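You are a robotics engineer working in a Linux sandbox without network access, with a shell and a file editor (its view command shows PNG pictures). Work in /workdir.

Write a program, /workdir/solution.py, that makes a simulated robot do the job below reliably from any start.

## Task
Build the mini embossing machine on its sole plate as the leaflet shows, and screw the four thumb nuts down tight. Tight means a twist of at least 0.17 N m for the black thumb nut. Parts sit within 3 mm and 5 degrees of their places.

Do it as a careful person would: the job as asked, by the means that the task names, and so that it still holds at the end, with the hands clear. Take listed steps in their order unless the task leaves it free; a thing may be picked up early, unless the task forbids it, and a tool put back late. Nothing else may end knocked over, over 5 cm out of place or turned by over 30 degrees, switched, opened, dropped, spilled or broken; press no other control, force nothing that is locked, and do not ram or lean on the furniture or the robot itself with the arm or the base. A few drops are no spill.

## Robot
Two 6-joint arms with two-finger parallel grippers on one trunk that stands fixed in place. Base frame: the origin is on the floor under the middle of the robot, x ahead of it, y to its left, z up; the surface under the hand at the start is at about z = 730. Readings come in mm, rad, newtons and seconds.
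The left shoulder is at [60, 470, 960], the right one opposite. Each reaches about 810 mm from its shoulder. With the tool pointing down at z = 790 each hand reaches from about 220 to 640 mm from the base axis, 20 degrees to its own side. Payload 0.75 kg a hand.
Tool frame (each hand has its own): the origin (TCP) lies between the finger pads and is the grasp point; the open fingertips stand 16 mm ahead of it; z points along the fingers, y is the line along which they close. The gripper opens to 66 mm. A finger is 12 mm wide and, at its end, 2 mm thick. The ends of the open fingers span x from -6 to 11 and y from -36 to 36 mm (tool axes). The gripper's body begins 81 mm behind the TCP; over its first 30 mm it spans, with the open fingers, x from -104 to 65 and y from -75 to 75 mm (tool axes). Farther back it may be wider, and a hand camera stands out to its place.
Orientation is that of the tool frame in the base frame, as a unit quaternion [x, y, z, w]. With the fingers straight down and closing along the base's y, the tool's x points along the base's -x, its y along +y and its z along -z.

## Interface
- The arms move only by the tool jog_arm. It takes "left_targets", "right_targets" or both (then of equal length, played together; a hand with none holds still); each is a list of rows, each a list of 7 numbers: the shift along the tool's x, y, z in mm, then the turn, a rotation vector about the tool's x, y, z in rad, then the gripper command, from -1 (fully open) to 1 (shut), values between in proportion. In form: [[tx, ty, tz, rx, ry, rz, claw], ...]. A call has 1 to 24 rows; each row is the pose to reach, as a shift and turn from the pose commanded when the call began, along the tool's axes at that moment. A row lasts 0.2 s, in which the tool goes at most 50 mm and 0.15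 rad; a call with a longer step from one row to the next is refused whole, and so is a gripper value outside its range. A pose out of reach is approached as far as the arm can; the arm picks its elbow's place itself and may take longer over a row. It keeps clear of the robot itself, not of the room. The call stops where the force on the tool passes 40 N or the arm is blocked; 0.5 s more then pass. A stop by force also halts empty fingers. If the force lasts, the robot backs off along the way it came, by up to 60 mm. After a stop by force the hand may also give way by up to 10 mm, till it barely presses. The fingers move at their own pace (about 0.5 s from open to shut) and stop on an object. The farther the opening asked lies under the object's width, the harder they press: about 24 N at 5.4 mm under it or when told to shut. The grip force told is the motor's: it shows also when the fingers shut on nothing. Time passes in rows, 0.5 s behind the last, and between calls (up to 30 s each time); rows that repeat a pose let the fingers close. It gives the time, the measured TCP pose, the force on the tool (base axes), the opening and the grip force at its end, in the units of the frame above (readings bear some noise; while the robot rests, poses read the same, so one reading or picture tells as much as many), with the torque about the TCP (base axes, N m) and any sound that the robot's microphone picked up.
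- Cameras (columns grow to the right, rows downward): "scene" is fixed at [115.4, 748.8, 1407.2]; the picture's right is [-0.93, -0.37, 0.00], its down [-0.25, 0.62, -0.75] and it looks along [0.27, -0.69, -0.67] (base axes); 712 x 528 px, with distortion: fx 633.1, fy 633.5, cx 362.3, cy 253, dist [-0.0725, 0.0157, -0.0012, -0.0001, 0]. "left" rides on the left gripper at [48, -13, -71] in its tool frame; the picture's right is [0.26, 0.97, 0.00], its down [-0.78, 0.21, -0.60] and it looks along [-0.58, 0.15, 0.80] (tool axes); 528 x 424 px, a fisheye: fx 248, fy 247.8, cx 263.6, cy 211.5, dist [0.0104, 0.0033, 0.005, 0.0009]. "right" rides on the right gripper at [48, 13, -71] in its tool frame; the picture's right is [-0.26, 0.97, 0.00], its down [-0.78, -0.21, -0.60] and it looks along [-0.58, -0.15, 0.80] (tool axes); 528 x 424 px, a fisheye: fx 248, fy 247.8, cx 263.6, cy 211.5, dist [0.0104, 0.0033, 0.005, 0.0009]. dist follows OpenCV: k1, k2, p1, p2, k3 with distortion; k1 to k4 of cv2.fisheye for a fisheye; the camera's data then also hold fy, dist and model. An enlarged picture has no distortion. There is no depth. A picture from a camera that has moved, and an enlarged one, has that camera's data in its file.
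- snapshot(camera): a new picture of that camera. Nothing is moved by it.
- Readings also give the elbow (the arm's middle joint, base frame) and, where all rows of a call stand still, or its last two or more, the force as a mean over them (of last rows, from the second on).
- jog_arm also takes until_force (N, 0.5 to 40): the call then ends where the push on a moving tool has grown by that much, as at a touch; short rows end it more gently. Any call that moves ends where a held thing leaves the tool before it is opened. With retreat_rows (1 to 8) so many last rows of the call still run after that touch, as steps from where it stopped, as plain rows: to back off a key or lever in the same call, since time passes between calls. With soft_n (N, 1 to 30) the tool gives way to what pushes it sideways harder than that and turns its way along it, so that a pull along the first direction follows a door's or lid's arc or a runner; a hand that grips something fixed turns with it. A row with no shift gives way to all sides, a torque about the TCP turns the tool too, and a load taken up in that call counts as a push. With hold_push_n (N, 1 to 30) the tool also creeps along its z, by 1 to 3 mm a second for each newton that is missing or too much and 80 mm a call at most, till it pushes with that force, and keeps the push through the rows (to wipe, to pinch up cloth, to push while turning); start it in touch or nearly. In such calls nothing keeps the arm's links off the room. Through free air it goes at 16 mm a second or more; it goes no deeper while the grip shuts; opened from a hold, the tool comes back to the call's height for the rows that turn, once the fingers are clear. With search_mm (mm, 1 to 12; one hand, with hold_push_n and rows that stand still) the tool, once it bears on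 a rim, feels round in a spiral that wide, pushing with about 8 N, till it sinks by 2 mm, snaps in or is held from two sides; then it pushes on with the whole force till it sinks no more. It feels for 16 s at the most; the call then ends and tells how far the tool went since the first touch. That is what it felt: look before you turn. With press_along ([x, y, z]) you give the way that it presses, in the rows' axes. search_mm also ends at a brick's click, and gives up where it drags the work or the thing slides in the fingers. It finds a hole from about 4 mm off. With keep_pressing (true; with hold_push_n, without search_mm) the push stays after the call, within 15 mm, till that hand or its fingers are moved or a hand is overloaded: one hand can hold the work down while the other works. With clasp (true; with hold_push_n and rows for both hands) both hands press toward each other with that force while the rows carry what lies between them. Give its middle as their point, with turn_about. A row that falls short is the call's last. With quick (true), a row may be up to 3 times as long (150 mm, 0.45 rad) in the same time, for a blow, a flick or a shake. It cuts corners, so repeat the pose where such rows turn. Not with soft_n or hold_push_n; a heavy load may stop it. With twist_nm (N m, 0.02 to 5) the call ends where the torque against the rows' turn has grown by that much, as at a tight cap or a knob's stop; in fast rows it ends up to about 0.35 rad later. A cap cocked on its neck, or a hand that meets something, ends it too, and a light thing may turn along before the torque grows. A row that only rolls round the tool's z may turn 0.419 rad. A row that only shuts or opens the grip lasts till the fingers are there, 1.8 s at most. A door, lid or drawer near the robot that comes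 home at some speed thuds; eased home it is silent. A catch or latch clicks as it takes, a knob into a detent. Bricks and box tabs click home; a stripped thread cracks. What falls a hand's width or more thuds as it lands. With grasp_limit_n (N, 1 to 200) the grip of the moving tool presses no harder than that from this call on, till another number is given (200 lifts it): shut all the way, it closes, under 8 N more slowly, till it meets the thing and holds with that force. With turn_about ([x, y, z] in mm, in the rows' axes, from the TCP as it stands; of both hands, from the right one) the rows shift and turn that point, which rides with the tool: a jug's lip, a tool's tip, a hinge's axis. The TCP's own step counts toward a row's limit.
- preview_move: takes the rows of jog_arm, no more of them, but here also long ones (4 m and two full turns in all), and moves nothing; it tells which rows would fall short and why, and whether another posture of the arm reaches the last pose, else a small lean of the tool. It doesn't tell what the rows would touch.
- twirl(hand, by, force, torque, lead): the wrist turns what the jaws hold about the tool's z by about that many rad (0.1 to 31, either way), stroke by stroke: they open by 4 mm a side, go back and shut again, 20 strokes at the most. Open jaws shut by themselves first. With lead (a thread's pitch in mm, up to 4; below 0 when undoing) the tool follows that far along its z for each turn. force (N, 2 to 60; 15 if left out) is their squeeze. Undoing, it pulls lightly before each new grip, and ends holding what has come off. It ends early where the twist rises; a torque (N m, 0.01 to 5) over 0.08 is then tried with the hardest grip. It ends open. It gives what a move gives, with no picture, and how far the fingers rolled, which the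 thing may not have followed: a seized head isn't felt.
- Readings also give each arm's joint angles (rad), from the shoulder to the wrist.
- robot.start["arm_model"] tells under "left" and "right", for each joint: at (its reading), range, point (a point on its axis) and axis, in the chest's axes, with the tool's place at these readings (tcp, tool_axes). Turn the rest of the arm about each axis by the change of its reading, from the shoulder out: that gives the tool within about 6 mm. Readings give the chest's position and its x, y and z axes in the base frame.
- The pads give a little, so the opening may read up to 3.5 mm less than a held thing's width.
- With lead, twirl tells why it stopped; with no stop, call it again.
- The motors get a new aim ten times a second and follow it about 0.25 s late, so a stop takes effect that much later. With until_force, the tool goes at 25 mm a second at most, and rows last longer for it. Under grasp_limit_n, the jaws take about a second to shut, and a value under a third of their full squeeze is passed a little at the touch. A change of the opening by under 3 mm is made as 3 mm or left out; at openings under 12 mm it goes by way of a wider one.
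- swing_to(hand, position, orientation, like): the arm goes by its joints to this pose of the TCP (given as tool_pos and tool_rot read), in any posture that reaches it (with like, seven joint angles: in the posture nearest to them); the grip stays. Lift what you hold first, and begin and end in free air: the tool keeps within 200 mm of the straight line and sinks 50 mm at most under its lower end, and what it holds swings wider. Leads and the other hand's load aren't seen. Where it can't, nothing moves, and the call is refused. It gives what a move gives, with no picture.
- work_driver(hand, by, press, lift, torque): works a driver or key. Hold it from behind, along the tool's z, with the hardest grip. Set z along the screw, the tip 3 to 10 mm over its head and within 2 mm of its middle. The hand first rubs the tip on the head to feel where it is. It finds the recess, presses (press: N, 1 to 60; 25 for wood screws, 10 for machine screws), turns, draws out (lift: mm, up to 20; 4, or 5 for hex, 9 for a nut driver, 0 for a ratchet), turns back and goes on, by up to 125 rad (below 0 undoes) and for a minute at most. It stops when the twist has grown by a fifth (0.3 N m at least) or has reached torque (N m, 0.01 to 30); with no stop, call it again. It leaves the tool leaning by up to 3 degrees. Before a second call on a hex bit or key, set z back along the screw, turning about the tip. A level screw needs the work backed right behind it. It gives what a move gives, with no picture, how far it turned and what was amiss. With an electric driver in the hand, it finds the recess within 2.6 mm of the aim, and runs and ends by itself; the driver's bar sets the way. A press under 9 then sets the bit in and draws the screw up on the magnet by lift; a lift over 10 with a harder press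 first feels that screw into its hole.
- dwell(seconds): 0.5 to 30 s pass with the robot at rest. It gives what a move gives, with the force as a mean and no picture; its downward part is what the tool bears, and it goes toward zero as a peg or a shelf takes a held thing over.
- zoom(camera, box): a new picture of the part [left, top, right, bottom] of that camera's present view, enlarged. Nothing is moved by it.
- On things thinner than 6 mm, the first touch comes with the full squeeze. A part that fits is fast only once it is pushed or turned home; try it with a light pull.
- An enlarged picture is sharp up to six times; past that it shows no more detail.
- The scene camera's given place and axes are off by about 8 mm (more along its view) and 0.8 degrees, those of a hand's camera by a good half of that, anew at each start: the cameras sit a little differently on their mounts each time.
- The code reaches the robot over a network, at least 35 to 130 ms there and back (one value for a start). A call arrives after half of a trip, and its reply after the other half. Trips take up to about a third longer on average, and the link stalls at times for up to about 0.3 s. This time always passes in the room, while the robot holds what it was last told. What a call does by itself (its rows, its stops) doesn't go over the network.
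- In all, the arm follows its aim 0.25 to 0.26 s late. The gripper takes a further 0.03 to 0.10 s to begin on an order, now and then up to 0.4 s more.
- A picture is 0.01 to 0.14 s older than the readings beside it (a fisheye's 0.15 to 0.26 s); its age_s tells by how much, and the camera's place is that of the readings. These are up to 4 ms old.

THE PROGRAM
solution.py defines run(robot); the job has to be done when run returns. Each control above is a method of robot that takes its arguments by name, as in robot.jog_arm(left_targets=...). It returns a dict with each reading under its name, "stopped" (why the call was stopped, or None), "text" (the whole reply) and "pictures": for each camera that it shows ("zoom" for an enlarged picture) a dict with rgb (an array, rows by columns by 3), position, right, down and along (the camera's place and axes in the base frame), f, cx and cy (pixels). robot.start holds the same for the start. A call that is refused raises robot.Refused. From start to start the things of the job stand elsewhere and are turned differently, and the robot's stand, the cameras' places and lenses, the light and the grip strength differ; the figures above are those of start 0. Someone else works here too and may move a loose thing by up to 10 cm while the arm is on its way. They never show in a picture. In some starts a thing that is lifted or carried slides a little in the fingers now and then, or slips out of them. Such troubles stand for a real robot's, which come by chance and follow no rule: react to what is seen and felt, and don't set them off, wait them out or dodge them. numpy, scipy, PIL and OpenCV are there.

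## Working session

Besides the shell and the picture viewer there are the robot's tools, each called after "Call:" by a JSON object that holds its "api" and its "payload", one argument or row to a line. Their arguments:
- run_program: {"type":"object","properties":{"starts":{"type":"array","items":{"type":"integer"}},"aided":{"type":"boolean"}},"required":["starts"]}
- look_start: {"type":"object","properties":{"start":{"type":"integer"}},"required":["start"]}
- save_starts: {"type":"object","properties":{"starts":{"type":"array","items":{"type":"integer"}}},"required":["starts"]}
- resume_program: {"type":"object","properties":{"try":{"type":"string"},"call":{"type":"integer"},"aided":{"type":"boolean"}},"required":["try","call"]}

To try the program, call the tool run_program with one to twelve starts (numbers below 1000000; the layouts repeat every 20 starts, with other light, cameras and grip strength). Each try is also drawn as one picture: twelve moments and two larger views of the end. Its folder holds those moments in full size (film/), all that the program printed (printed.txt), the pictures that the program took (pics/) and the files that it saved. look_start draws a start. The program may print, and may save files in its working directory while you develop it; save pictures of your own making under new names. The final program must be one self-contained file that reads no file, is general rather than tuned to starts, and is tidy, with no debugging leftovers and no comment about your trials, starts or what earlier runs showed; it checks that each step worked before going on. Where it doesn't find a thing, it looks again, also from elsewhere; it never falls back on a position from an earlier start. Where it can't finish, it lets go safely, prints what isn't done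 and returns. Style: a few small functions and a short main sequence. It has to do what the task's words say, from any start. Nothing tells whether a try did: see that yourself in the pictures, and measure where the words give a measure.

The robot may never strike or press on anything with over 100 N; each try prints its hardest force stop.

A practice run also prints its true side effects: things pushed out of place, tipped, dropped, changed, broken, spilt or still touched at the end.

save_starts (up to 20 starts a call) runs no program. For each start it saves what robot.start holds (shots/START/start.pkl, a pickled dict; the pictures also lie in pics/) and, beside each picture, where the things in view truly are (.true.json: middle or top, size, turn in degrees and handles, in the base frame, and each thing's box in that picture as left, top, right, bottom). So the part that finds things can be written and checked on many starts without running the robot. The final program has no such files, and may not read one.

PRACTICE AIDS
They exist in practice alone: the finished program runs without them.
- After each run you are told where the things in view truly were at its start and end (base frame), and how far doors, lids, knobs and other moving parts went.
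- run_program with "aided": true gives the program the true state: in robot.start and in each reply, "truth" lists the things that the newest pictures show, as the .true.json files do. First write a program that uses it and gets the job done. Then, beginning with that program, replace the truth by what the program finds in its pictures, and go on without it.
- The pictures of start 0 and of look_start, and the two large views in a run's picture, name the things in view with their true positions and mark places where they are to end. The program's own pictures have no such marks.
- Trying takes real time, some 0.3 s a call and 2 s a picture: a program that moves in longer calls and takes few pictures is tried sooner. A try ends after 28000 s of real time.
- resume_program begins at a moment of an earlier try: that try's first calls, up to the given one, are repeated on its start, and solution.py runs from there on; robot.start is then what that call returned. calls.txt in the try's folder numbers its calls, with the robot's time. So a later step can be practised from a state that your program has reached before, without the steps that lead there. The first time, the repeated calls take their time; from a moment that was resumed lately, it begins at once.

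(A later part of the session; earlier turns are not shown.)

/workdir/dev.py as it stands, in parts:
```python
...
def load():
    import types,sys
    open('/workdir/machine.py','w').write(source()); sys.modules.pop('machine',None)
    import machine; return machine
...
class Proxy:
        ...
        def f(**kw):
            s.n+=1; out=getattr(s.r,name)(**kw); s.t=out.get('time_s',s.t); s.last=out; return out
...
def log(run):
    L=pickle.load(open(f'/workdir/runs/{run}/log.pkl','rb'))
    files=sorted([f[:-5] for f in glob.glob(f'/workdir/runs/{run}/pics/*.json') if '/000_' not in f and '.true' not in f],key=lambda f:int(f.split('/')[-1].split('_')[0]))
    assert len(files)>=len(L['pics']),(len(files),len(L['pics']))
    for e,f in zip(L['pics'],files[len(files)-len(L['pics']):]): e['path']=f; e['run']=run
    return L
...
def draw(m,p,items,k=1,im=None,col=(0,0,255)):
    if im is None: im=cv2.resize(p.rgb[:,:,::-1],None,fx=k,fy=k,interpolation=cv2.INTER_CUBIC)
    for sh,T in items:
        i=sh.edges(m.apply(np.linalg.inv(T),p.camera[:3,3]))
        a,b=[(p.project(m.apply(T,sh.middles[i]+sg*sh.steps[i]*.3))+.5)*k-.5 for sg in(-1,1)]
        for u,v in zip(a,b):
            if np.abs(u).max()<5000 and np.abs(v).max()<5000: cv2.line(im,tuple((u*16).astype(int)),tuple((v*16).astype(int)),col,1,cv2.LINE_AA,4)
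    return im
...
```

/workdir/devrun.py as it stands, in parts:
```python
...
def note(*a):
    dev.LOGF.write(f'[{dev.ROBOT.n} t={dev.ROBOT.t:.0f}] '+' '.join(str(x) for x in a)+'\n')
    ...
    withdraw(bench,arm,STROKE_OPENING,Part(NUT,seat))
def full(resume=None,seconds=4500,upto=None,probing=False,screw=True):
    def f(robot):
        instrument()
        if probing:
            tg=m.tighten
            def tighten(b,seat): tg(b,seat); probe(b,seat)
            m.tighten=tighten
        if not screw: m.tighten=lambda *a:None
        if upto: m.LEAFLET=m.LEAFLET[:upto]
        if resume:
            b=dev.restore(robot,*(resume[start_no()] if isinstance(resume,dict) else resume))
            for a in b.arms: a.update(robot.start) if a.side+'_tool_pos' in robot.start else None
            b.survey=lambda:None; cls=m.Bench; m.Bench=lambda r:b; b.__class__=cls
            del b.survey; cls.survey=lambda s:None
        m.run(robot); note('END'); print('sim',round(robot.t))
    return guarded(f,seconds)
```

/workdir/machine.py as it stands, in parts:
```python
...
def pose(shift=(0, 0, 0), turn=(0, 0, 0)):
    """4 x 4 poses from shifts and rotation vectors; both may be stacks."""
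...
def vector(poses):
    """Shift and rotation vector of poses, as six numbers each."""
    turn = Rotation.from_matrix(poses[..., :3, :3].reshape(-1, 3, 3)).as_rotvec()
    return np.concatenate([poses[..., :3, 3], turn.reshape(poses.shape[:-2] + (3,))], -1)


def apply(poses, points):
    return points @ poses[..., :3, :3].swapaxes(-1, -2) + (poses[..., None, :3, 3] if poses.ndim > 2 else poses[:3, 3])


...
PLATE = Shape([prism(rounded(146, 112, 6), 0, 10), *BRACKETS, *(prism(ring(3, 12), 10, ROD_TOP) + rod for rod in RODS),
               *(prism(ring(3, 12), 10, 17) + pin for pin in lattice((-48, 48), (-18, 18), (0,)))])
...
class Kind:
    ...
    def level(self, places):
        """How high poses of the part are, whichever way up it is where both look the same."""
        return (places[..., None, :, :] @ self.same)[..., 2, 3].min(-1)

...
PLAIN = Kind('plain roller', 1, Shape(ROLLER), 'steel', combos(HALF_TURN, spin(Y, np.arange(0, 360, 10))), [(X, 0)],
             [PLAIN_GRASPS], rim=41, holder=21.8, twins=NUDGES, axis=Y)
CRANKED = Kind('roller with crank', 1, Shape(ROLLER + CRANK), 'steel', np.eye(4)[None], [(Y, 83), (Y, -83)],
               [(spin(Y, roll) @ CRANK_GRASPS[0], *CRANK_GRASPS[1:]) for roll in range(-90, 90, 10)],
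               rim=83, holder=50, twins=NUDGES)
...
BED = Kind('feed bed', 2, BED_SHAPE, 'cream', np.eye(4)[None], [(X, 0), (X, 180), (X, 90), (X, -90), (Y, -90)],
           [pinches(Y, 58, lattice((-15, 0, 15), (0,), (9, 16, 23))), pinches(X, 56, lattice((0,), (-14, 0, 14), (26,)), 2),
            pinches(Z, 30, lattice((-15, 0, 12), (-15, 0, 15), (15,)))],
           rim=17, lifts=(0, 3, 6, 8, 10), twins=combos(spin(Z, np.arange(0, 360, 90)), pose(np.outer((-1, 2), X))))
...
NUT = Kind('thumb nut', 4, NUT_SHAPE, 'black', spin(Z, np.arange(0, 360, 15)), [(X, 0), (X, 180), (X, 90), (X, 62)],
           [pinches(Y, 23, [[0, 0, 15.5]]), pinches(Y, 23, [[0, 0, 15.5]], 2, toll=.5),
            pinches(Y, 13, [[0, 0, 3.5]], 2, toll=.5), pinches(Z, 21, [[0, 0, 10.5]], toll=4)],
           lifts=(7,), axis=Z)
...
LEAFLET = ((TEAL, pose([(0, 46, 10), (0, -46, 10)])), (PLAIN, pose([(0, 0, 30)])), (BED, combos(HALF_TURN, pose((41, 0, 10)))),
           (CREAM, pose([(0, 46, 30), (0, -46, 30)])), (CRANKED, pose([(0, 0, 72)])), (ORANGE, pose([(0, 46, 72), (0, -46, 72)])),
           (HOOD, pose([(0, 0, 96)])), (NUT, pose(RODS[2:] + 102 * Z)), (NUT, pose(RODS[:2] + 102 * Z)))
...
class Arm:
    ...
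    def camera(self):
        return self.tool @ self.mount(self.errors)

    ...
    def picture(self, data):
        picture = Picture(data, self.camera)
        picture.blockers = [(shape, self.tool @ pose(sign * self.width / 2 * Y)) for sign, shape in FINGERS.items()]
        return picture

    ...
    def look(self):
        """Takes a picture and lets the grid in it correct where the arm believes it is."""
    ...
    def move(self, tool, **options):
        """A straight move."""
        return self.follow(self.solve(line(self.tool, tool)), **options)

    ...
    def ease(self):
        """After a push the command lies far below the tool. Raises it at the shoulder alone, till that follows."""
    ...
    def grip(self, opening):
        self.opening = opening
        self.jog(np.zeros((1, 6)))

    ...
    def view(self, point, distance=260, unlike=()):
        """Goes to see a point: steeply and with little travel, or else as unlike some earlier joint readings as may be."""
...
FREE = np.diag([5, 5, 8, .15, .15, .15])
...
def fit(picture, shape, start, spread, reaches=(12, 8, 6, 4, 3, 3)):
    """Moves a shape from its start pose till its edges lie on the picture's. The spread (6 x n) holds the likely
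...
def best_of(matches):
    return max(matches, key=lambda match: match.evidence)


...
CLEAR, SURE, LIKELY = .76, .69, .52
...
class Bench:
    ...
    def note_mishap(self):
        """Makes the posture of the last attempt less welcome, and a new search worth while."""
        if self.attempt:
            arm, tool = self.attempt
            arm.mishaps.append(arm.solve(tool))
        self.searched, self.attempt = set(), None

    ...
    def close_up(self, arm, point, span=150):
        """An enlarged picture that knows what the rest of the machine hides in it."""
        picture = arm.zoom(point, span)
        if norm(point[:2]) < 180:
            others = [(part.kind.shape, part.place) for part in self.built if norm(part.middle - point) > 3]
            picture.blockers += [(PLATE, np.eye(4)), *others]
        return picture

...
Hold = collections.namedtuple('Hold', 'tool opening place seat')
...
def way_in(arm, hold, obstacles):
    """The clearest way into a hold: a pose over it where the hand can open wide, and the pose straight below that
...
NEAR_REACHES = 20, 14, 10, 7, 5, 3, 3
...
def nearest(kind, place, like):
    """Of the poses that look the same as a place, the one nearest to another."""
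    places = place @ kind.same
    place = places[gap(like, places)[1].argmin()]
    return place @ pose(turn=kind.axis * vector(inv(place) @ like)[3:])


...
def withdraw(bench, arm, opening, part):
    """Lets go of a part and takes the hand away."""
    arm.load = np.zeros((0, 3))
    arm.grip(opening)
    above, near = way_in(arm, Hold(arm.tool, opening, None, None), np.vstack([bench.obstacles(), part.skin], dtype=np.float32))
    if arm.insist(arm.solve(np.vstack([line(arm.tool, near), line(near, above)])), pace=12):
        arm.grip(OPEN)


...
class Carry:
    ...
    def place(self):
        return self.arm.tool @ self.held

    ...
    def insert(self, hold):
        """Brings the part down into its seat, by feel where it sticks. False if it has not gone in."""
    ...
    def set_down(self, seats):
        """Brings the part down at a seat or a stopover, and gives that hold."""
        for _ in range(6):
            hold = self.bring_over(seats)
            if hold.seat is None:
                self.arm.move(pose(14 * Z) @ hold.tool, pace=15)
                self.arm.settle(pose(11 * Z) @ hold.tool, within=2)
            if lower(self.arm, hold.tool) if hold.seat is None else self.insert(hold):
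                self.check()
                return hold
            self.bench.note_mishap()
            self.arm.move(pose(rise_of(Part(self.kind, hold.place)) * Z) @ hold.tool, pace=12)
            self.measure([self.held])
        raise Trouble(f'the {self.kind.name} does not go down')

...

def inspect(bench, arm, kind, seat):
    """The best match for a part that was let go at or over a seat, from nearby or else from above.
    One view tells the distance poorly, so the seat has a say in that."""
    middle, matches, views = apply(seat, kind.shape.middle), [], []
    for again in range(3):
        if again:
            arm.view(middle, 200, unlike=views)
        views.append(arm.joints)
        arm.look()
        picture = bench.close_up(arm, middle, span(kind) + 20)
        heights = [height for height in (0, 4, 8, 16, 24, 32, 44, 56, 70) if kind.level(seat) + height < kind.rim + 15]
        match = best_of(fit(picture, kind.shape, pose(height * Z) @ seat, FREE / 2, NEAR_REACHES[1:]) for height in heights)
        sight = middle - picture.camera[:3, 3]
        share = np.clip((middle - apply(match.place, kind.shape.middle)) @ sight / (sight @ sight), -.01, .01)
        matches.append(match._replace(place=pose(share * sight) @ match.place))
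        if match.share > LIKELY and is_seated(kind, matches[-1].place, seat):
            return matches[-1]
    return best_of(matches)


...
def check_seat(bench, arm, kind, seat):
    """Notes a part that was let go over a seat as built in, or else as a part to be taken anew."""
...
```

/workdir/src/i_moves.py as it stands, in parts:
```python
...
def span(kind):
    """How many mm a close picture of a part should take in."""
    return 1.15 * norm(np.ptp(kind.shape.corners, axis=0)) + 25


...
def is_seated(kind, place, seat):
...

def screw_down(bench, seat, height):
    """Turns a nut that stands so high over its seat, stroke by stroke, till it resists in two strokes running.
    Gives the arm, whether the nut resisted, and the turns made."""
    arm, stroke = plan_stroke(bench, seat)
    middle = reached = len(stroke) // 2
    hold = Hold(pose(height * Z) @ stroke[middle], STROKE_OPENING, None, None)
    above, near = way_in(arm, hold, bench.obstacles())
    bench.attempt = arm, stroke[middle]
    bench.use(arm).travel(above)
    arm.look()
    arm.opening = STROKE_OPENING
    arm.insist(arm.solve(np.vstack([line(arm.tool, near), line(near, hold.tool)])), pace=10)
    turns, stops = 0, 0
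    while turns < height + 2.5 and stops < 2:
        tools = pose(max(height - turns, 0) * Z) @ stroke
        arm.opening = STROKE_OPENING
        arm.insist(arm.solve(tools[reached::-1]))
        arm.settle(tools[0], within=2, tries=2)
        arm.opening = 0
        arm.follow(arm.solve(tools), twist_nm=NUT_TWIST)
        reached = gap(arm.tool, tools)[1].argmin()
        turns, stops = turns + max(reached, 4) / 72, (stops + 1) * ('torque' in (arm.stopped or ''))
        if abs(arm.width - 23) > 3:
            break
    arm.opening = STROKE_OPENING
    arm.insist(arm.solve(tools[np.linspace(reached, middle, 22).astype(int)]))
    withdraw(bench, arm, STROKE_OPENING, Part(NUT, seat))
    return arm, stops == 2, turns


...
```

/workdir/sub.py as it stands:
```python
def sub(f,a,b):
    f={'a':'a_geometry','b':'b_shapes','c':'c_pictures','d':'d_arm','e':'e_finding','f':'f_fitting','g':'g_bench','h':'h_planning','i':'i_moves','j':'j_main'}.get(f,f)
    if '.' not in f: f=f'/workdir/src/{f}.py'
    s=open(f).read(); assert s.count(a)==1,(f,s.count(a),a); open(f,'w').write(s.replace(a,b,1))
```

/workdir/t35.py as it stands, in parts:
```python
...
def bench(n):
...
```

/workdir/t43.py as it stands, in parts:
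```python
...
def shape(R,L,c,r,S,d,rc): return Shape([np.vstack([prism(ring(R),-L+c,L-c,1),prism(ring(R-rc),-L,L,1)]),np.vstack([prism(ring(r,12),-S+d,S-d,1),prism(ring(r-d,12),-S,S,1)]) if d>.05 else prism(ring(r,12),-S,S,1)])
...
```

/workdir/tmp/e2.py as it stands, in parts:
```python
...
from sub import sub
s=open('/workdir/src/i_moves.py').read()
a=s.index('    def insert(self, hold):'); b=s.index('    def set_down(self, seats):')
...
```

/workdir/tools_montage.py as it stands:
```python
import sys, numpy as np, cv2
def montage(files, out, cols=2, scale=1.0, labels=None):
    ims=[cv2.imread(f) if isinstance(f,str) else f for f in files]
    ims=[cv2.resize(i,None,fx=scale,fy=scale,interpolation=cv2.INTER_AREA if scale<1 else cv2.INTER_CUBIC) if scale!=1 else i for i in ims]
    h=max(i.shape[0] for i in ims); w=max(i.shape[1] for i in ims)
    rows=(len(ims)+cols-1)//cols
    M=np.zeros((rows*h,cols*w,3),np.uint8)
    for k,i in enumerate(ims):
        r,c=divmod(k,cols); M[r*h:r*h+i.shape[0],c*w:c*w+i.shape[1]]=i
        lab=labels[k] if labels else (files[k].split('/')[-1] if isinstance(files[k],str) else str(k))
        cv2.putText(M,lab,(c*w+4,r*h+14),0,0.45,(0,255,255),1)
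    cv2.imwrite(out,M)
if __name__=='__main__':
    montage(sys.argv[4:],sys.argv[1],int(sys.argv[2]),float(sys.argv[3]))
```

View /workdir/tmp/m.png

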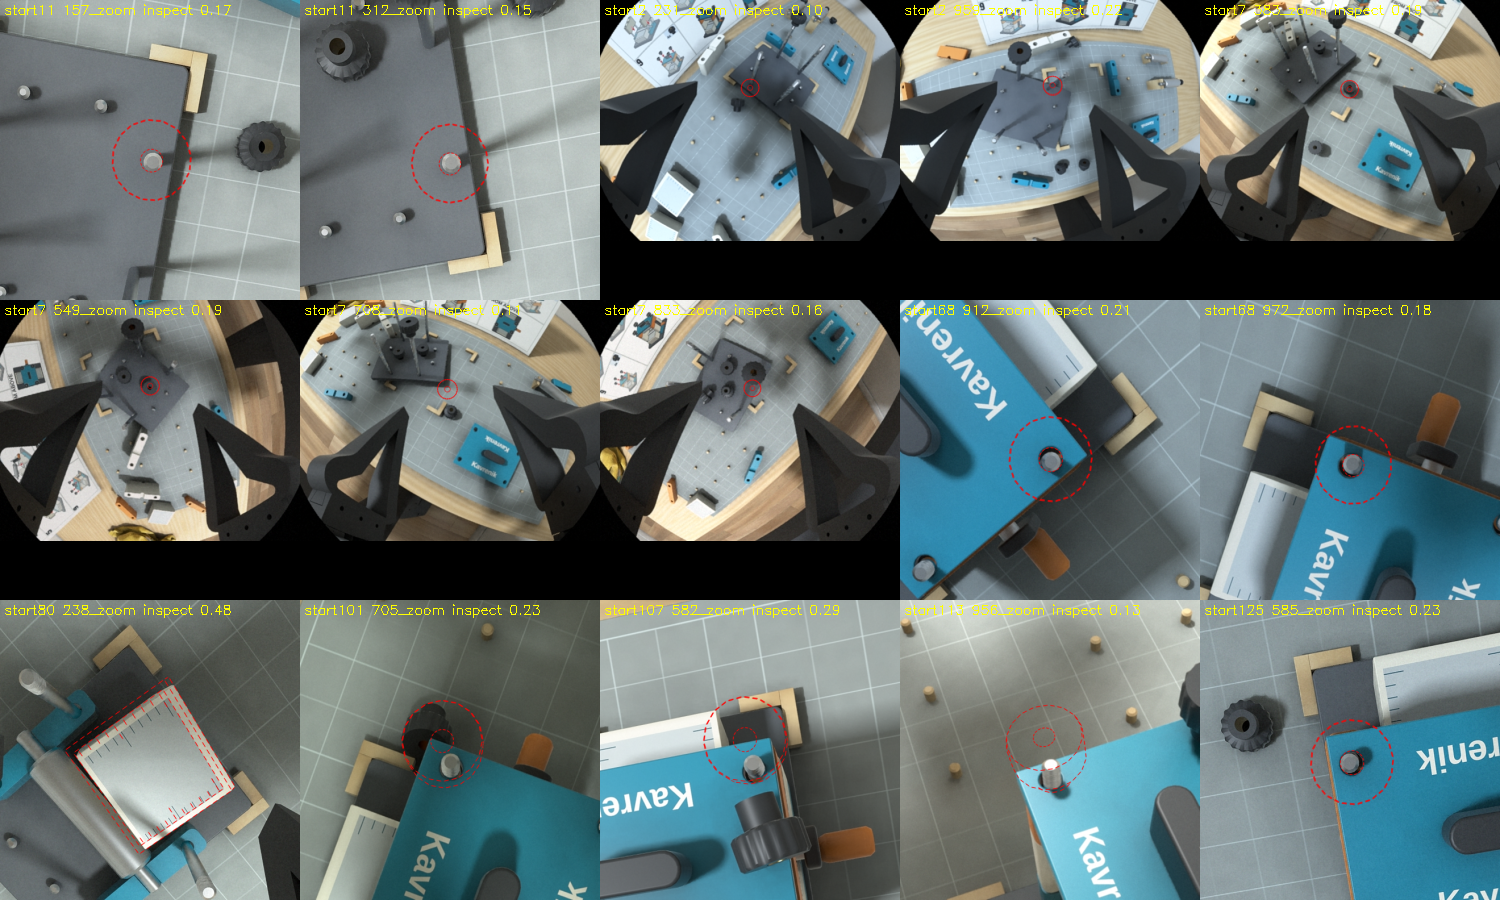

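```bash
cd /workdir && export OPENBLAS_NUM_THREADS=1 && cat > t80.py <<'E'
import dev,time,cv2; m=dev.load()
import numpy as np
from machine import *
from tools_montage import montage
np.set_printoptions(precision=1,suppress=True)
def built(upto):
    return [(k.shape,s) for k,ss in LEAFLET[:upto] for s in ss]
STR=np.random.default_rng(0).uniform(-1,1,size=(150,6))
ims=[];lab=[]
for run,calls,kind,seat,upto in (('030_start130',(379,382,386),CRANKED,LEAFLET[4][1][0],4),('028_start80',(232,235,238),BED,None,2)):
    L=dev.log(run)['pics']
    for e in L:
        c=int(e['file'].split('_')[0])
        if e['tag']=='inspect' and 'zoom' in e['file'] and calls[0]-3<=c<=calls[-1]:
            p=dev.picture(m,e); p.blockers+=[(PLATE,np.eye(4))]+built(upto)
            s=seat if seat is not None else min(LEAFLET[2][1],key=lambda s:norm(s[:3,3]-e['place'][:3,3]))
            mid=apply(s,kind.shape.middle if kind is not CRANKED else np.zeros(3)); t=time.time()
            st=pose(mid+STR[:,:3]*[12,12,5]+4*Z,STR[:,3:]*[.15,.8 if kind is CRANKED else .15,.25])@pose(-mid)@s
            ms=sorted((fit(p,kind.shape,x,FREE/2,NEAR_REACHES[1:]) for x in st),key=lambda x:-x.evidence)
            best=ms[0]
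            for _ in range(3): best=best_of([best,*(fit(p,kind.shape,best.place@tw,FREE/2,NEAR_REACHES[3:]) for tw in kind.twins)])
            v=vector(inv(s)@best.place); print(run,c,round(time.time()-t,1),np.r_[v[:3],np.degrees(v[3:])],round(best.share,2),[round(x.evidence) for x in [best]+ms[:6]])
            ims.append(dev.draw(m,p,[(kind.shape,best.place)])); lab.append(f'{c} {best.share:.2f}')
montage(ims,'tmp/m.png',3,.9,lab)
E
python3 t80.py
```

```text
030_start130 379 3.7 [-5.   0.1  0.6 -1.4 48.3  4.6] 0.71 [117, 104, 98, 94, 91, 84, 83]
030_start130 382 4.2 [ -4.4  -1.2  -1.7   5.6 -16.4   4.4] 0.76 [134, 118, 114, 102, 89, 89, 70]
030_start130 386 3.9 [ -6.1  -1.2   2.2   5.2 -39.7   3.8] 0.8 [159, 156, 127, 108, 107, 106, 105]
028_start80 231 3.2 [ 1.  -0.2  7.3 14.9 -0.9 -3.9] 0.9 [456, 456, 282, 269, 259, 241, 238]
028_start80 234 3.8 [ 1.9 -1.3  5.2 12.7 -1.5 -5.3] 0.68 [236, 216, 214, 213, 151, 147, 135]
028_start80 238 3.7 [ 1.4 -0.7  5.5 10.2 -1.  -5.1] 0.9 [401, 401, 394, 385, 186, 178, 162]
```

View /workdir/tmp/m.png

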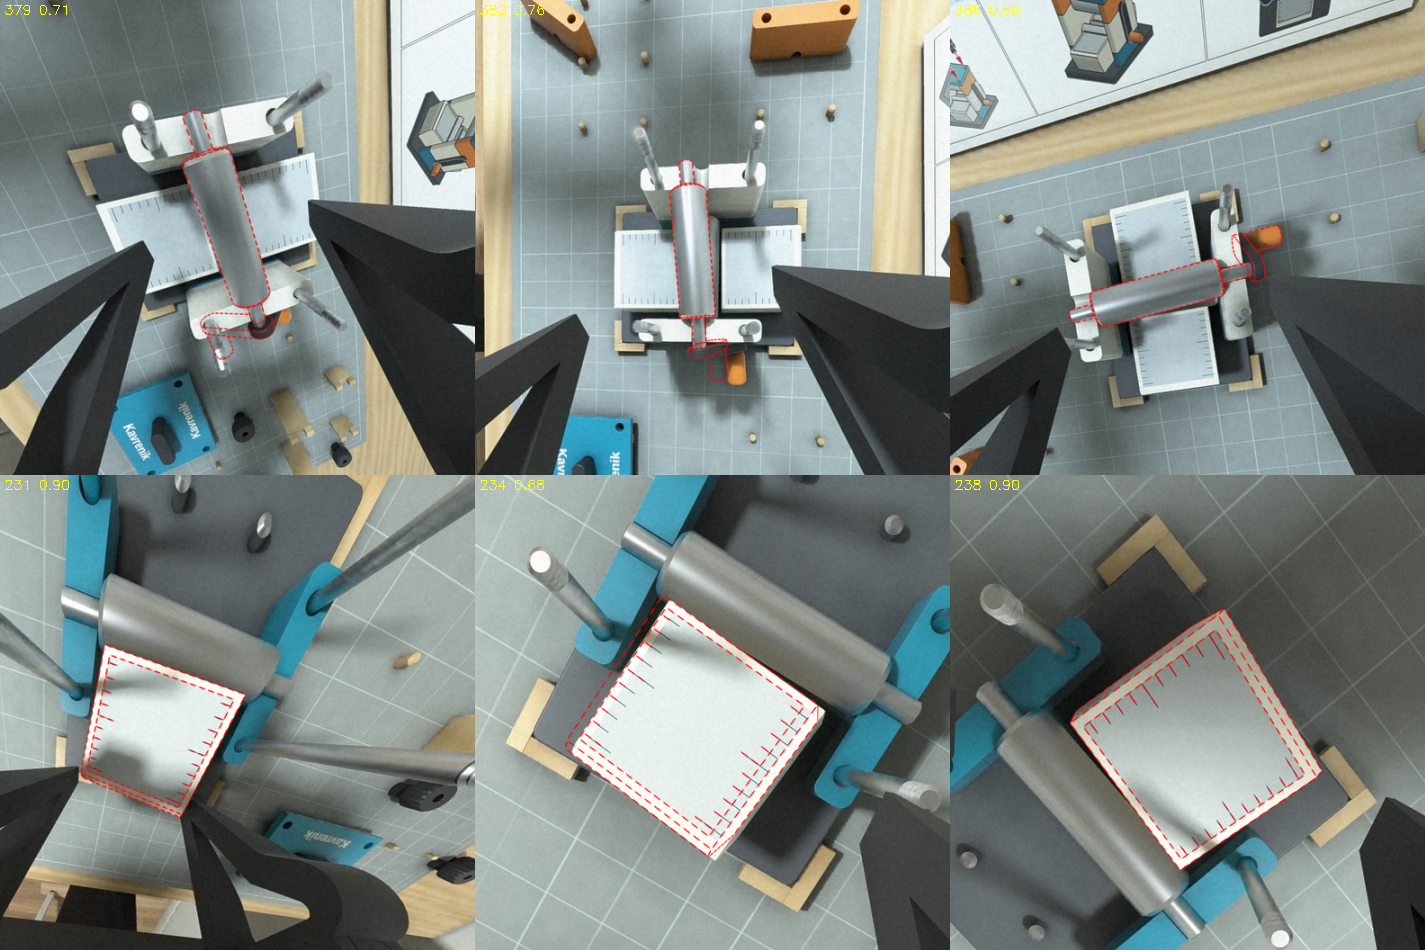

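```bash
cd /workdir && export OPENBLAS_NUM_THREADS=1 && python3 - <<'E'
from sub import sub
sub('i','''def inspect(bench, arm, kind, seat):
    """The best match for a part that was let go at or over a seat, from nearby or else from above.
''','''def fit_stray(picture, kind, seat):
    """The best match for a part that may lie askew near its seat."""
    scatter = np.random.default_rng(0).uniform(-1, 1, (200, 6)) * [12, 12, 5, .15, .8 if kind is CRANKED else .15, .25]
    starts = pose(seat[:3, 3] + scatter[:, :3] + 4 * Z, scatter[:, 3:]) @ pose(-seat[:3, 3]) @ seat
    match = best_of(fit(picture, kind.shape, start, FREE / 2, NEAR_REACHES[1:]) for start in starts)
    return best_of([match, *(fit(picture, kind.shape, match.place @ twin, FREE / 2, NEAR_REACHES[3:]) for twin in kind.twins)])


def inspect(bench, arm, kind, seat):
    """The best match for a part that was let go at or over a seat, from nearby or else from above.
''')
sub('i','''        sight = middle - picture.camera[:3, 3]
''','''        if match.share < SURE and kind is not NUT:
            match = best_of([match, fit_stray(picture, kind, seat)])
        sight = middle - picture.camera[:3, 3]
''')
sub('i','''    arm.grip(opening)
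    above, near = way_in(arm, Hold(arm.tool, opening''','''    arm.grip(opening)
    arm.ease()
    above, near = way_in(arm, Hold(arm.tool, opening''')
sub('i','''            self.bench.note_mishap()
            self.arm.move(pose(rise_of''','''            self.bench.note_mishap()
            self.arm.ease()
            self.arm.move(pose(rise_of''')
E
grep -h ' inspect' runs/029_*/log.txt runs/030_*/log.txt | awk '{print $NF}' | sort -n | awk '{a[NR]=$1} END{print NR, a[1],a[int(NR*.03)],a[int(NR*.1)],a[int(NR*.25)],a[int(NR*.5)]}'
cat > t81.py <<'E'
# does the stray fit spoil good inspections?
import dev,time,cv2,glob,re; m=dev.load()
import numpy as np
from machine import *
np.set_printoptions(precision=1,suppress=True)
for d in sorted(glob.glob('runs/030_*'))[:10]:
    run=d[5:]; L=dev.log(run)['pics']
    for e in L:
        if e['tag']=='inspect' and e.get('kind') and e['share']<SURE and e['kind'][0] is not NUT:
            kind=e['kind'][0]; k=[i for i,(kk,_) in enumerate(LEAFLET) if kk is kind][0]
            s=min(LEAFLET[k][1],key=lambda s:norm(s[:2,3]-e['place'][:2,3]))
            p=dev.picture(m,e); p.blockers+=[(PLATE,np.eye(4))]+[(kk.shape,x) for kk,ss in LEAFLET[:k] for x in ss]
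            t=time.time(); b=fit_stray(p,kind,s); f=lambda T:(lambda v:np.r_[v[:3],np.degrees(v[3:])])(vector(inv(s)@nearest(kind,T,s)))
            print(run,e['file'],kind.name[:8],f"{e['share']:.2f} {e['evidence']:.0f}",f(e['place']),'->',f"{b.share:.2f} {b.evidence:.0f}",f(b.place),round(time.time()-t))
E
timeout 550 python3 t81.py
```

```text
362 0.18 0.61 0.72 0.78 0.84
030_start124 228_zoom teal bea 0.68 69 [-2.8  0.2  9.3 -3.  -1.7 -0. ] -> 0.93 93 [ 0.9 -0.5 -1.4  0.6 -1.2  0.1] 3
030_start124 656_zoom cream be 0.64 75 [-1.7  0.7  4.6 -1.1 -2.9 -0.5] -> 0.68 105 [-10.2   3.   10.4   1.5   3.1  -0.4] 3
030_start126 401_zoom cream be 0.63 74 [-2.   0.8 13.8 -1.9 -0.3 -0.2] -> 0.71 100 [-9.5 -3.8 11.1 -7.8  6.8 -0.5] 3
030_start130 312_zoom cream be 0.66 78 [-0.7  0.4 -0.1  0.1  0.   0.1] -> 0.69 108 [-0.7  3.3 -0.   4.2  0.1  0.1] 4
030_start130 379_zoom roller w 0.48 29 [-1.1  0.3  2.8  2.7 -1.3  1. ] -> 0.71 117 [-5.1  0.1  0.8 -1.3 48.8  5.1] 5
030_start130 382_zoom roller w 0.50 39 [ 0.3 -3.5 23.9  4.3  0.6  1.5] -> 0.70 126 [-4.1 -3.   2.7  0.1 22.6  5.4] 5
030_start130 386_zoom roller w 0.43 14 [-0.7  1.8 19.9  0.8  0.6  4.1] -> 0.80 159 [ -6.1  -1.2   2.2   5.2 -39.7   3.8] 4
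030_start133 484_zoom cream be 0.67 82 [-1.   0.  -0.2  0.2  0.  -0.4] -> 0.67 82 [-1.   0.  -0.2  0.2  0.  -0.4] 3
030_start134 246_zoom teal bea 0.67 71 [-3.8  0.  12.  -3.8 -1.9  0.2] -> 0.95 149 [-0.5 -0.8  0.2 -0.1 -0.1  0. ] 2
030_start138 255_zoom feed bed 0.65 182 [ 0.1 -1.1  0.2  0.2 -0.6 -0.1] -> 0.66 198 [-0.2 -1.   0.2  0.2 -0.2 -0.1] 4
030_start138 360_zoom cream be 0.57 62 [ 0.4  0.4 25.9  0.1  0.4 -0.4] -> 0.84 106 [ 0.3 -0.9 -0.4 -0.1  0.4  0. ] 3
```

```bash
cd /workdir && export OPENBLAS_NUM_THREADS=1 && python3 - <<'E'
s=open('src/i_moves.py').read()
a=s.index('def fit_stray'); b=s.index('def screw_down')
s=s[:a]+'''def seat_matches(picture, kind, seat):
    """The best match for a part straight over its seat, and then the best if it may also lie askew near there."""
    def refine(starts, reaches=NEAR_REACHES[1:]):
        return [fit(picture, kind.shape, start, FREE / 2, reaches) for start in starts]
    heights = [height for height in (0, 4, 8, 16, 24, 32, 44, 56, 70) if kind.level(seat) + height < kind.rim + 15]
    yield (match := best_of(refine(pose(np.outer(heights, Z)) @ seat)))
    if kind is not NUT:
        scatter = np.random.default_rng(0).uniform(-1, 1, (200, 6)) * [12, 12, 5, .15, .8 if kind is CRANKED else .15, .25]
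        match = best_of([match, *refine(pose(seat[:3, 3] + scatter[:, :3] + 4 * Z, scatter[:, 3:]) @ pose(-seat[:3, 3]) @ seat)])
        yield best_of([match, *refine([match.place @ twin for twin in kind.twins], NEAR_REACHES[3:])])


def inspect(bench, arm, kind, seat):
    """The best match for a part that was let go at or over a seat, from nearby or else from above.
    One view tells the distance poorly, so the seat has a say in that."""
    middle, matches, views = apply(seat, kind.shape.middle), [], []
    for again in range(3):
        if again:
            arm.view(middle, 200, unlike=views)
        views.append(arm.joints)
        arm.look()
        sight = middle - arm.camera[:3, 3]
        for match in seat_matches(bench.close_up(arm, middle, span(kind) + 20), kind, seat):
            share = np.clip((middle - apply(match.place, kind.shape.middle)) @ sight / (sight @ sight), -.01, .01)
            matches.append(match._replace(place=pose(share * sight) @ match.place))
            if match.share > LIKELY and is_seated(kind, matches[-1].place, seat):
                return matches[-1]
    return best_of(matches)


'''+s[b:]
open('src/i_moves.py','w').write(s)
E
python3 dev.py; timeout 300 python3 mock.py 10 | tail -3; sed -n 1,200p mock.py | head -120
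```

```text
10 built 15 moves 16 calls 558 sim 893 cpu 22 {'feed b hand': (22, -1.5)}
"""kinematic mock: whole flow on true layouts, checks limits and hand collisions"""
from t35 import *
import types
class Mock:
    class Refused(Exception): pass
    def __init__(s,b):
        s.b=b; s.t=0; s.n=0; s.cmd={a.side:a.read.copy() for a in b.arms}; s.w={a.side:66. for a in b.arms}; s.want=14; s.bad={}; s.last={}
    def jog_arm(s,**k):
        s.n+=1; s.t+=.6
        for a in s.b.arms:
            rows=k.get(a.side+'_targets')
            if not rows: continue
            rows=np.array(rows); assert len(rows)<=24; d=np.diff(rows[:,:6],axis=0,prepend=np.zeros((1,6)))
            assert norm(d[:,:3],axis=1).max()<=50 and norm(d[:,3:],axis=1).max()<=.15
            if 'search_mm' in k: rows[:,:3]=np.array(k['press_along'])*max(0,(a.tool@R.carry.held)[2,3]-10)
            Ts=s.cmd[a.side]@pose(rows[:,:3],rows[:,3:6]); s.cmd[a.side]=Ts[-1]; s.t+=.2*len(rows); o=(1-rows[-1,6])*33; s.w[a.side]=o if o>1 else s.want
            ob=s.b.obstacles(); W=pose(a.errors[:3])@Ts; tree=KDTree(ob)
            for T in W:
                if o>1 or len(a.load):
                    c=clearance(T,s.w[a.side],ob) if not s.nut else 9; z=apply(T,hand_corners(s.w[a.side])); g=(z[:,2]-ground(z)).min()
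                    if min(c,g+1)<0: s.bad.setdefault(s.tag+' hand',[]).append(round(float(min(c,g)),1))
                if a.slack(T[None])[0]<-.06 and not (os.environ.get("V") and print(a.side,T[:3,3].round(),a.solve(T).round(2),[f.name for f in traceback.extract_stack()][-8:-3])): s.bad.setdefault(s.tag+' limit%d'%np.minimum(a.solve(T)-LIMITS[0],LIMITS[1]-a.solve(T)).argmin(),[]).append(round(float(a.slack(T[None])[0]),2))
        r={'stopped':None}
        if 'twist_nm' in k:
            s.strokes+=1
            if s.strokes>3: r['stopped']='torque'
        for a in s.b.arms:
            T=s.cmd[a.side]; r.update({a.side+'_tool_pos':T[:3,3]+a.shoulder,a.side+'_tool_rot':Rotation.from_matrix(T[:3,:3]).as_quat(),a.side+'_width':s.w[a.side],a.side+'_wrist_force':np.zeros(3),a.side+'_moment':np.zeros(3)})
        return r
m.PLAY=m.PLAY*1e-3; m.SHOULDER=m.SHOULDER*1e-3
m.Arm.look=lambda a:None; m.Arm.zoom=lambda a,*k:types.SimpleNamespace(blockers=[],camera=a.camera)
m.identify=lambda p,k,s,known=():Match(1,.9,known[0]); m.fit=lambda p,sh,T,*a:Match(1,.9,T)
pp=m.plan_pick; sd=m.screw_down
def plan(b,part,seats):
    r=pp(b,part,seats); R.tag=part.kind.name[:6]; R.moves+=1; R.nut=False
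    if r: R.want=r[3]-.5
    return r
def screw(*a): R.strokes=0; R.want=22.6; R.tag='screw'; R.nut=True; return sd(*a)
ins=m.Carry.insert
def insert(c,h): R.carry=c; return ins(c,h)
fr=m.Carry.feel_rod  # NUTMOCK
def feel(c,h,o): fr(c,h,o); return 110
m.Carry.feel_rod=feel
m.Carry.insert=insert; m.plan_pick=plan; m.screw_down=screw
for n in map(int,sys.argv[1:]):
    b=bench(n); R=Mock(b); R.moves=0; t=time.time()
    for a in b.arms: a.robot=R
    b.survey=lambda:None; b.scan=lambda *a,**k:None; m.Bench=lambda r:b
    m.run(R); m.Bench=Bench; print(n,'built',len(b.built),'moves',R.moves,'calls',R.n,'sim',round(R.t),'cpu',round(time.time()-t),{k:(len(v),min(v)) for k,v in R.bad.items()},flush=True)
```

```bash
cd /workdir && python3 - <<'E'
from sub import sub
sub('/workdir/devrun.py','probing=False,screw=True):','probing=False,screw=True,first=None):')
sub('/workdir/devrun.py',"            del b.survey; cls.survey=lambda s:None\n","            del b.survey; cls.survey=lambda s:None\n            if first: first(b)\n")
E
cat > solution.py <<'E'
import sys; sys.path.insert(0,'/workdir')
from devrun import *
def first(b):
    arm=b.arms[1]; arm.opening=arm.asked=66
    b.sightings=[p for p in b.sightings if p.kind is not CRANKED and p.kind is not PLAIN]
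    try: m.check_seat(b,arm,CRANKED,LEAFLET[4][1][0])
    except Trouble as t: note('SAY',t)
run=full(resume=('030_start130',347),seconds=1500,upto=6,first=first)
E
```

```text
(no output)
```

Call:
{"api": "resume_program", "payload": {
  "try": "030_start130",
  "call": 377
}}

```text
start 130: the program ran to its end; ended at 535 s after 9 calls; force stops 0; side effects: none; picture: runs/032_start130/film.png
truly, at the start (base frame, mm): teal bearing block middle [366.0, 287.0, 757.0], turned 107.0 degrees; teal bearing block middle [576.0, -117.0, 757.0], turned -90.0 degrees; cream bearing block middle [620.0, -2.0, 768.0], turned 159.0 degrees; cream bearing block middle [404.0, 398.0, 751.0], turned -98.0 degrees; orange bearing block middle [585.0, 195.0, 759.0], turned -90.0 degrees; orange bearing block middle [381.0, 227.0, 759.0], turned -129.0 degrees; plain steel roller middle [606.0, -245.0, 769.0], turned -90.0 degrees; roller with crank middle [535.0, -261.0, 780.0], turned -90.0 degrees; cream feed bed middle [634.0, 285.0, 762.0], turned 13.0 degrees; cream feed bed middle [481.0, 323.0, 762.0], turned 160.0 degrees; teal machine hood middle [415.0, -170.0, 768.0], turned -90.0 degrees; black thumb nut middle [485.0, -211.0, 757.0], turned 49.0 degrees; black thumb nut middle [546.0, -382.0, 740.0], turned -46.0 degrees; black thumb nut middle [483.0, -335.0, 757.0], turned 149.0 degrees; black thumb nut middle [597.0, -338.0, 757.0], turned -146.0 degrees; sole plate middle [515.0, 5.0, 802.0], turned -90.0 degrees
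truly, at the end (base frame, mm): teal bearing block middle [514.0, 52.0, 767.0], turned -90.0 degrees; teal bearing block middle [514.0, -40.0, 767.0], turned -90.0 degrees; cream bearing block middle [514.0, -41.0, 798.0], turned 90.0 degrees; cream bearing block middle [514.0, 52.0, 798.0], turned 90.0 degrees; orange bearing block middle [585.0, 195.0, 759.0], turned -90.0 degrees; orange bearing block middle [381.0, 227.0, 759.0], turned -129.0 degrees; plain steel roller middle [514.0, 6.0, 776.0], turned 90.0 degrees; roller with crank middle [522.0, -10.0, 807.0], turned -85.0 degrees; cream feed bed middle [556.0, 5.0, 772.0], turned -89.0 degrees; cream feed bed middle [474.0, 5.0, 772.0], turned 90.0 degrees; teal machine hood middle [415.0, -170.0, 768.0], turned -90.0 degrees; black thumb nut middle [485.0, -211.0, 757.0], turned 49.0 degrees; black thumb nut middle [546.0, -382.0, 740.0], turned -46.0 degrees; black thumb nut middle [483.0, -335.0, 757.0], turned 150.0 degrees; black thumb nut middle [597.0, -338.0, 757.0], turned -146.0 degrees; sole plate middle [515.0, 5.0, 802.0], turned -90.0 degrees
EXC PicklingError("Can't pickle <class 'machine.Bench'>: it's not the same object as machine.Bench")
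real 26 cpu 14
```

```bash
cd /workdir && python3 - <<'E'
from sub import sub
sub('/workdir/devrun.py','m.Bench=lambda r:b; b.__class__=cls','m.Bench=lambda r:(setattr(m,"Bench",cls),b)[1]; b.__class__=cls')
E
cut -c1-200 runs/032_start130/log.txt | head -12
```

```text
[350 t=522]    jog r 6 tip [  2.9 -47.1 160. ] lean 35 w 66.0 F [17.  11.9 -2. ] M [ 0.04 -0.31 -0.23] 
[353 t=531]    jog r 21 tip [-24.  -43.1 146.3] lean 17 w 66.0 F [ 9.3  9.9 -3. ] M [ 0.14  0.02 -0.04] 
[354 t=535]    jog r 16 tip [-30.4 -17.8 163. ] lean 34 w 66.0 F [-11.8 -19.1  -1.7] M [0.23 0.01 0.06] 
[356 t=535]  inspect [ -4.2  -1.2  -2.3   4.3 -39.    4.3] share 0.78
[356 t=535] SAY the roller with crank does not sit in its place
Traceback (most recent call last):
  File "/workdir/devrun.py", line 10, in run
    try: f(robot)
         ~^^^^^^^
  File "/workdir/devrun.py", line 99, in f
    m.run(robot); note('END'); print('sim',round(robot.t))
    ~~~~~^^^^^^^
```

Call:
{"api": "resume_program", "payload": {
  "try": "030_start130",
  "call": 377
}}

```text
start 130: the program ran to its end; ended at 695 s after 112 calls; force stops 0; side effects: none; picture: runs/033_start130/film.png
truly, at the start (base frame, mm): teal bearing block middle [366.0, 287.0, 757.0], turned 107.0 degrees; teal bearing block middle [576.0, -117.0, 757.0], turned -90.0 degrees; cream bearing block middle [620.0, -2.0, 768.0], turned 159.0 degrees; cream bearing block middle [404.0, 398.0, 751.0], turned -98.0 degrees; orange bearing block middle [585.0, 195.0, 759.0], turned -90.0 degrees; orange bearing block middle [381.0, 227.0, 759.0], turned -129.0 degrees; plain steel roller middle [606.0, -245.0, 769.0], turned -90.0 degrees; roller with crank middle [535.0, -261.0, 780.0], turned -90.0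 degrees; cream feed bed middle [634.0, 285.0, 762.0], turned 13.0 degrees; cream feed bed middle [481.0, 323.0, 762.0], turned 160.0 degrees; teal machine hood middle [415.0, -170.0, 768.0], turned -90.0 degrees; black thumb nut middle [485.0, -211.0, 757.0], turned 49.0 degrees; black thumb nut middle [546.0, -382.0, 740.0], turned -46.0 degrees; black thumb nut middle [483.0, -335.0, 757.0], turned 149.0 degrees; black thumb nut middle [597.0, -338.0, 757.0], turned -146.0 degrees; sole plate middle [515.0, 5.0, 802.0], turned -90.0 degrees
truly, at the end (base frame, mm): teal bearing block middle [514.0, 52.0, 767.0], turned -90.0 degrees; teal bearing block middle [514.0, -40.0, 767.0], turned -90.0 degrees; cream bearing block middle [515.0, -41.0, 798.0], turned 90.0 degrees; cream bearing block middle [516.0, 51.0, 798.0], turned 90.0 degrees; orange bearing block middle [516.0, -41.0, 831.0], turned -90.0 degrees; orange bearing block middle [515.0, 52.0, 831.0], turned 90.0 degrees; plain steel roller middle [515.0, 6.0, 776.0], turned 90.0 degrees; roller with crank middle [515.0, -10.0, 802.0], turned -90.0 degrees; cream feed bed middle [556.0, 5.0, 772.0], turned -89.0 degrees; cream feed bed middle [475.0, 4.0, 772.0], turned 90.0 degrees; teal machine hood middle [415.0, -170.0, 768.0], turned -90.0 degrees; black thumb nut middle [485.0, -211.0, 757.0], turned 49.0 degrees; black thumb nut middle [546.0, -382.0, 740.0], turned -46.0 degrees; black thumb nut middle [483.0, -335.0, 757.0], turned 150.0 degrees; black thumb nut middle [597.0, -338.0, 757.0], turned -146.0 degrees; yellow t-shirt middle [685.0, 516.0, 758.0], its own corners (two of the hem, then the upper outer ends) [[748.0, 498.0, 732.0], [719.0, 585.0, 732.0], [689.0, 612.0, 731.0],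 [729.0, 434.0, 731.0]], the middle of its top edge [585.0, 537.0, 732.0], 21% lying open
sim 695
real 325 cpu 31
```

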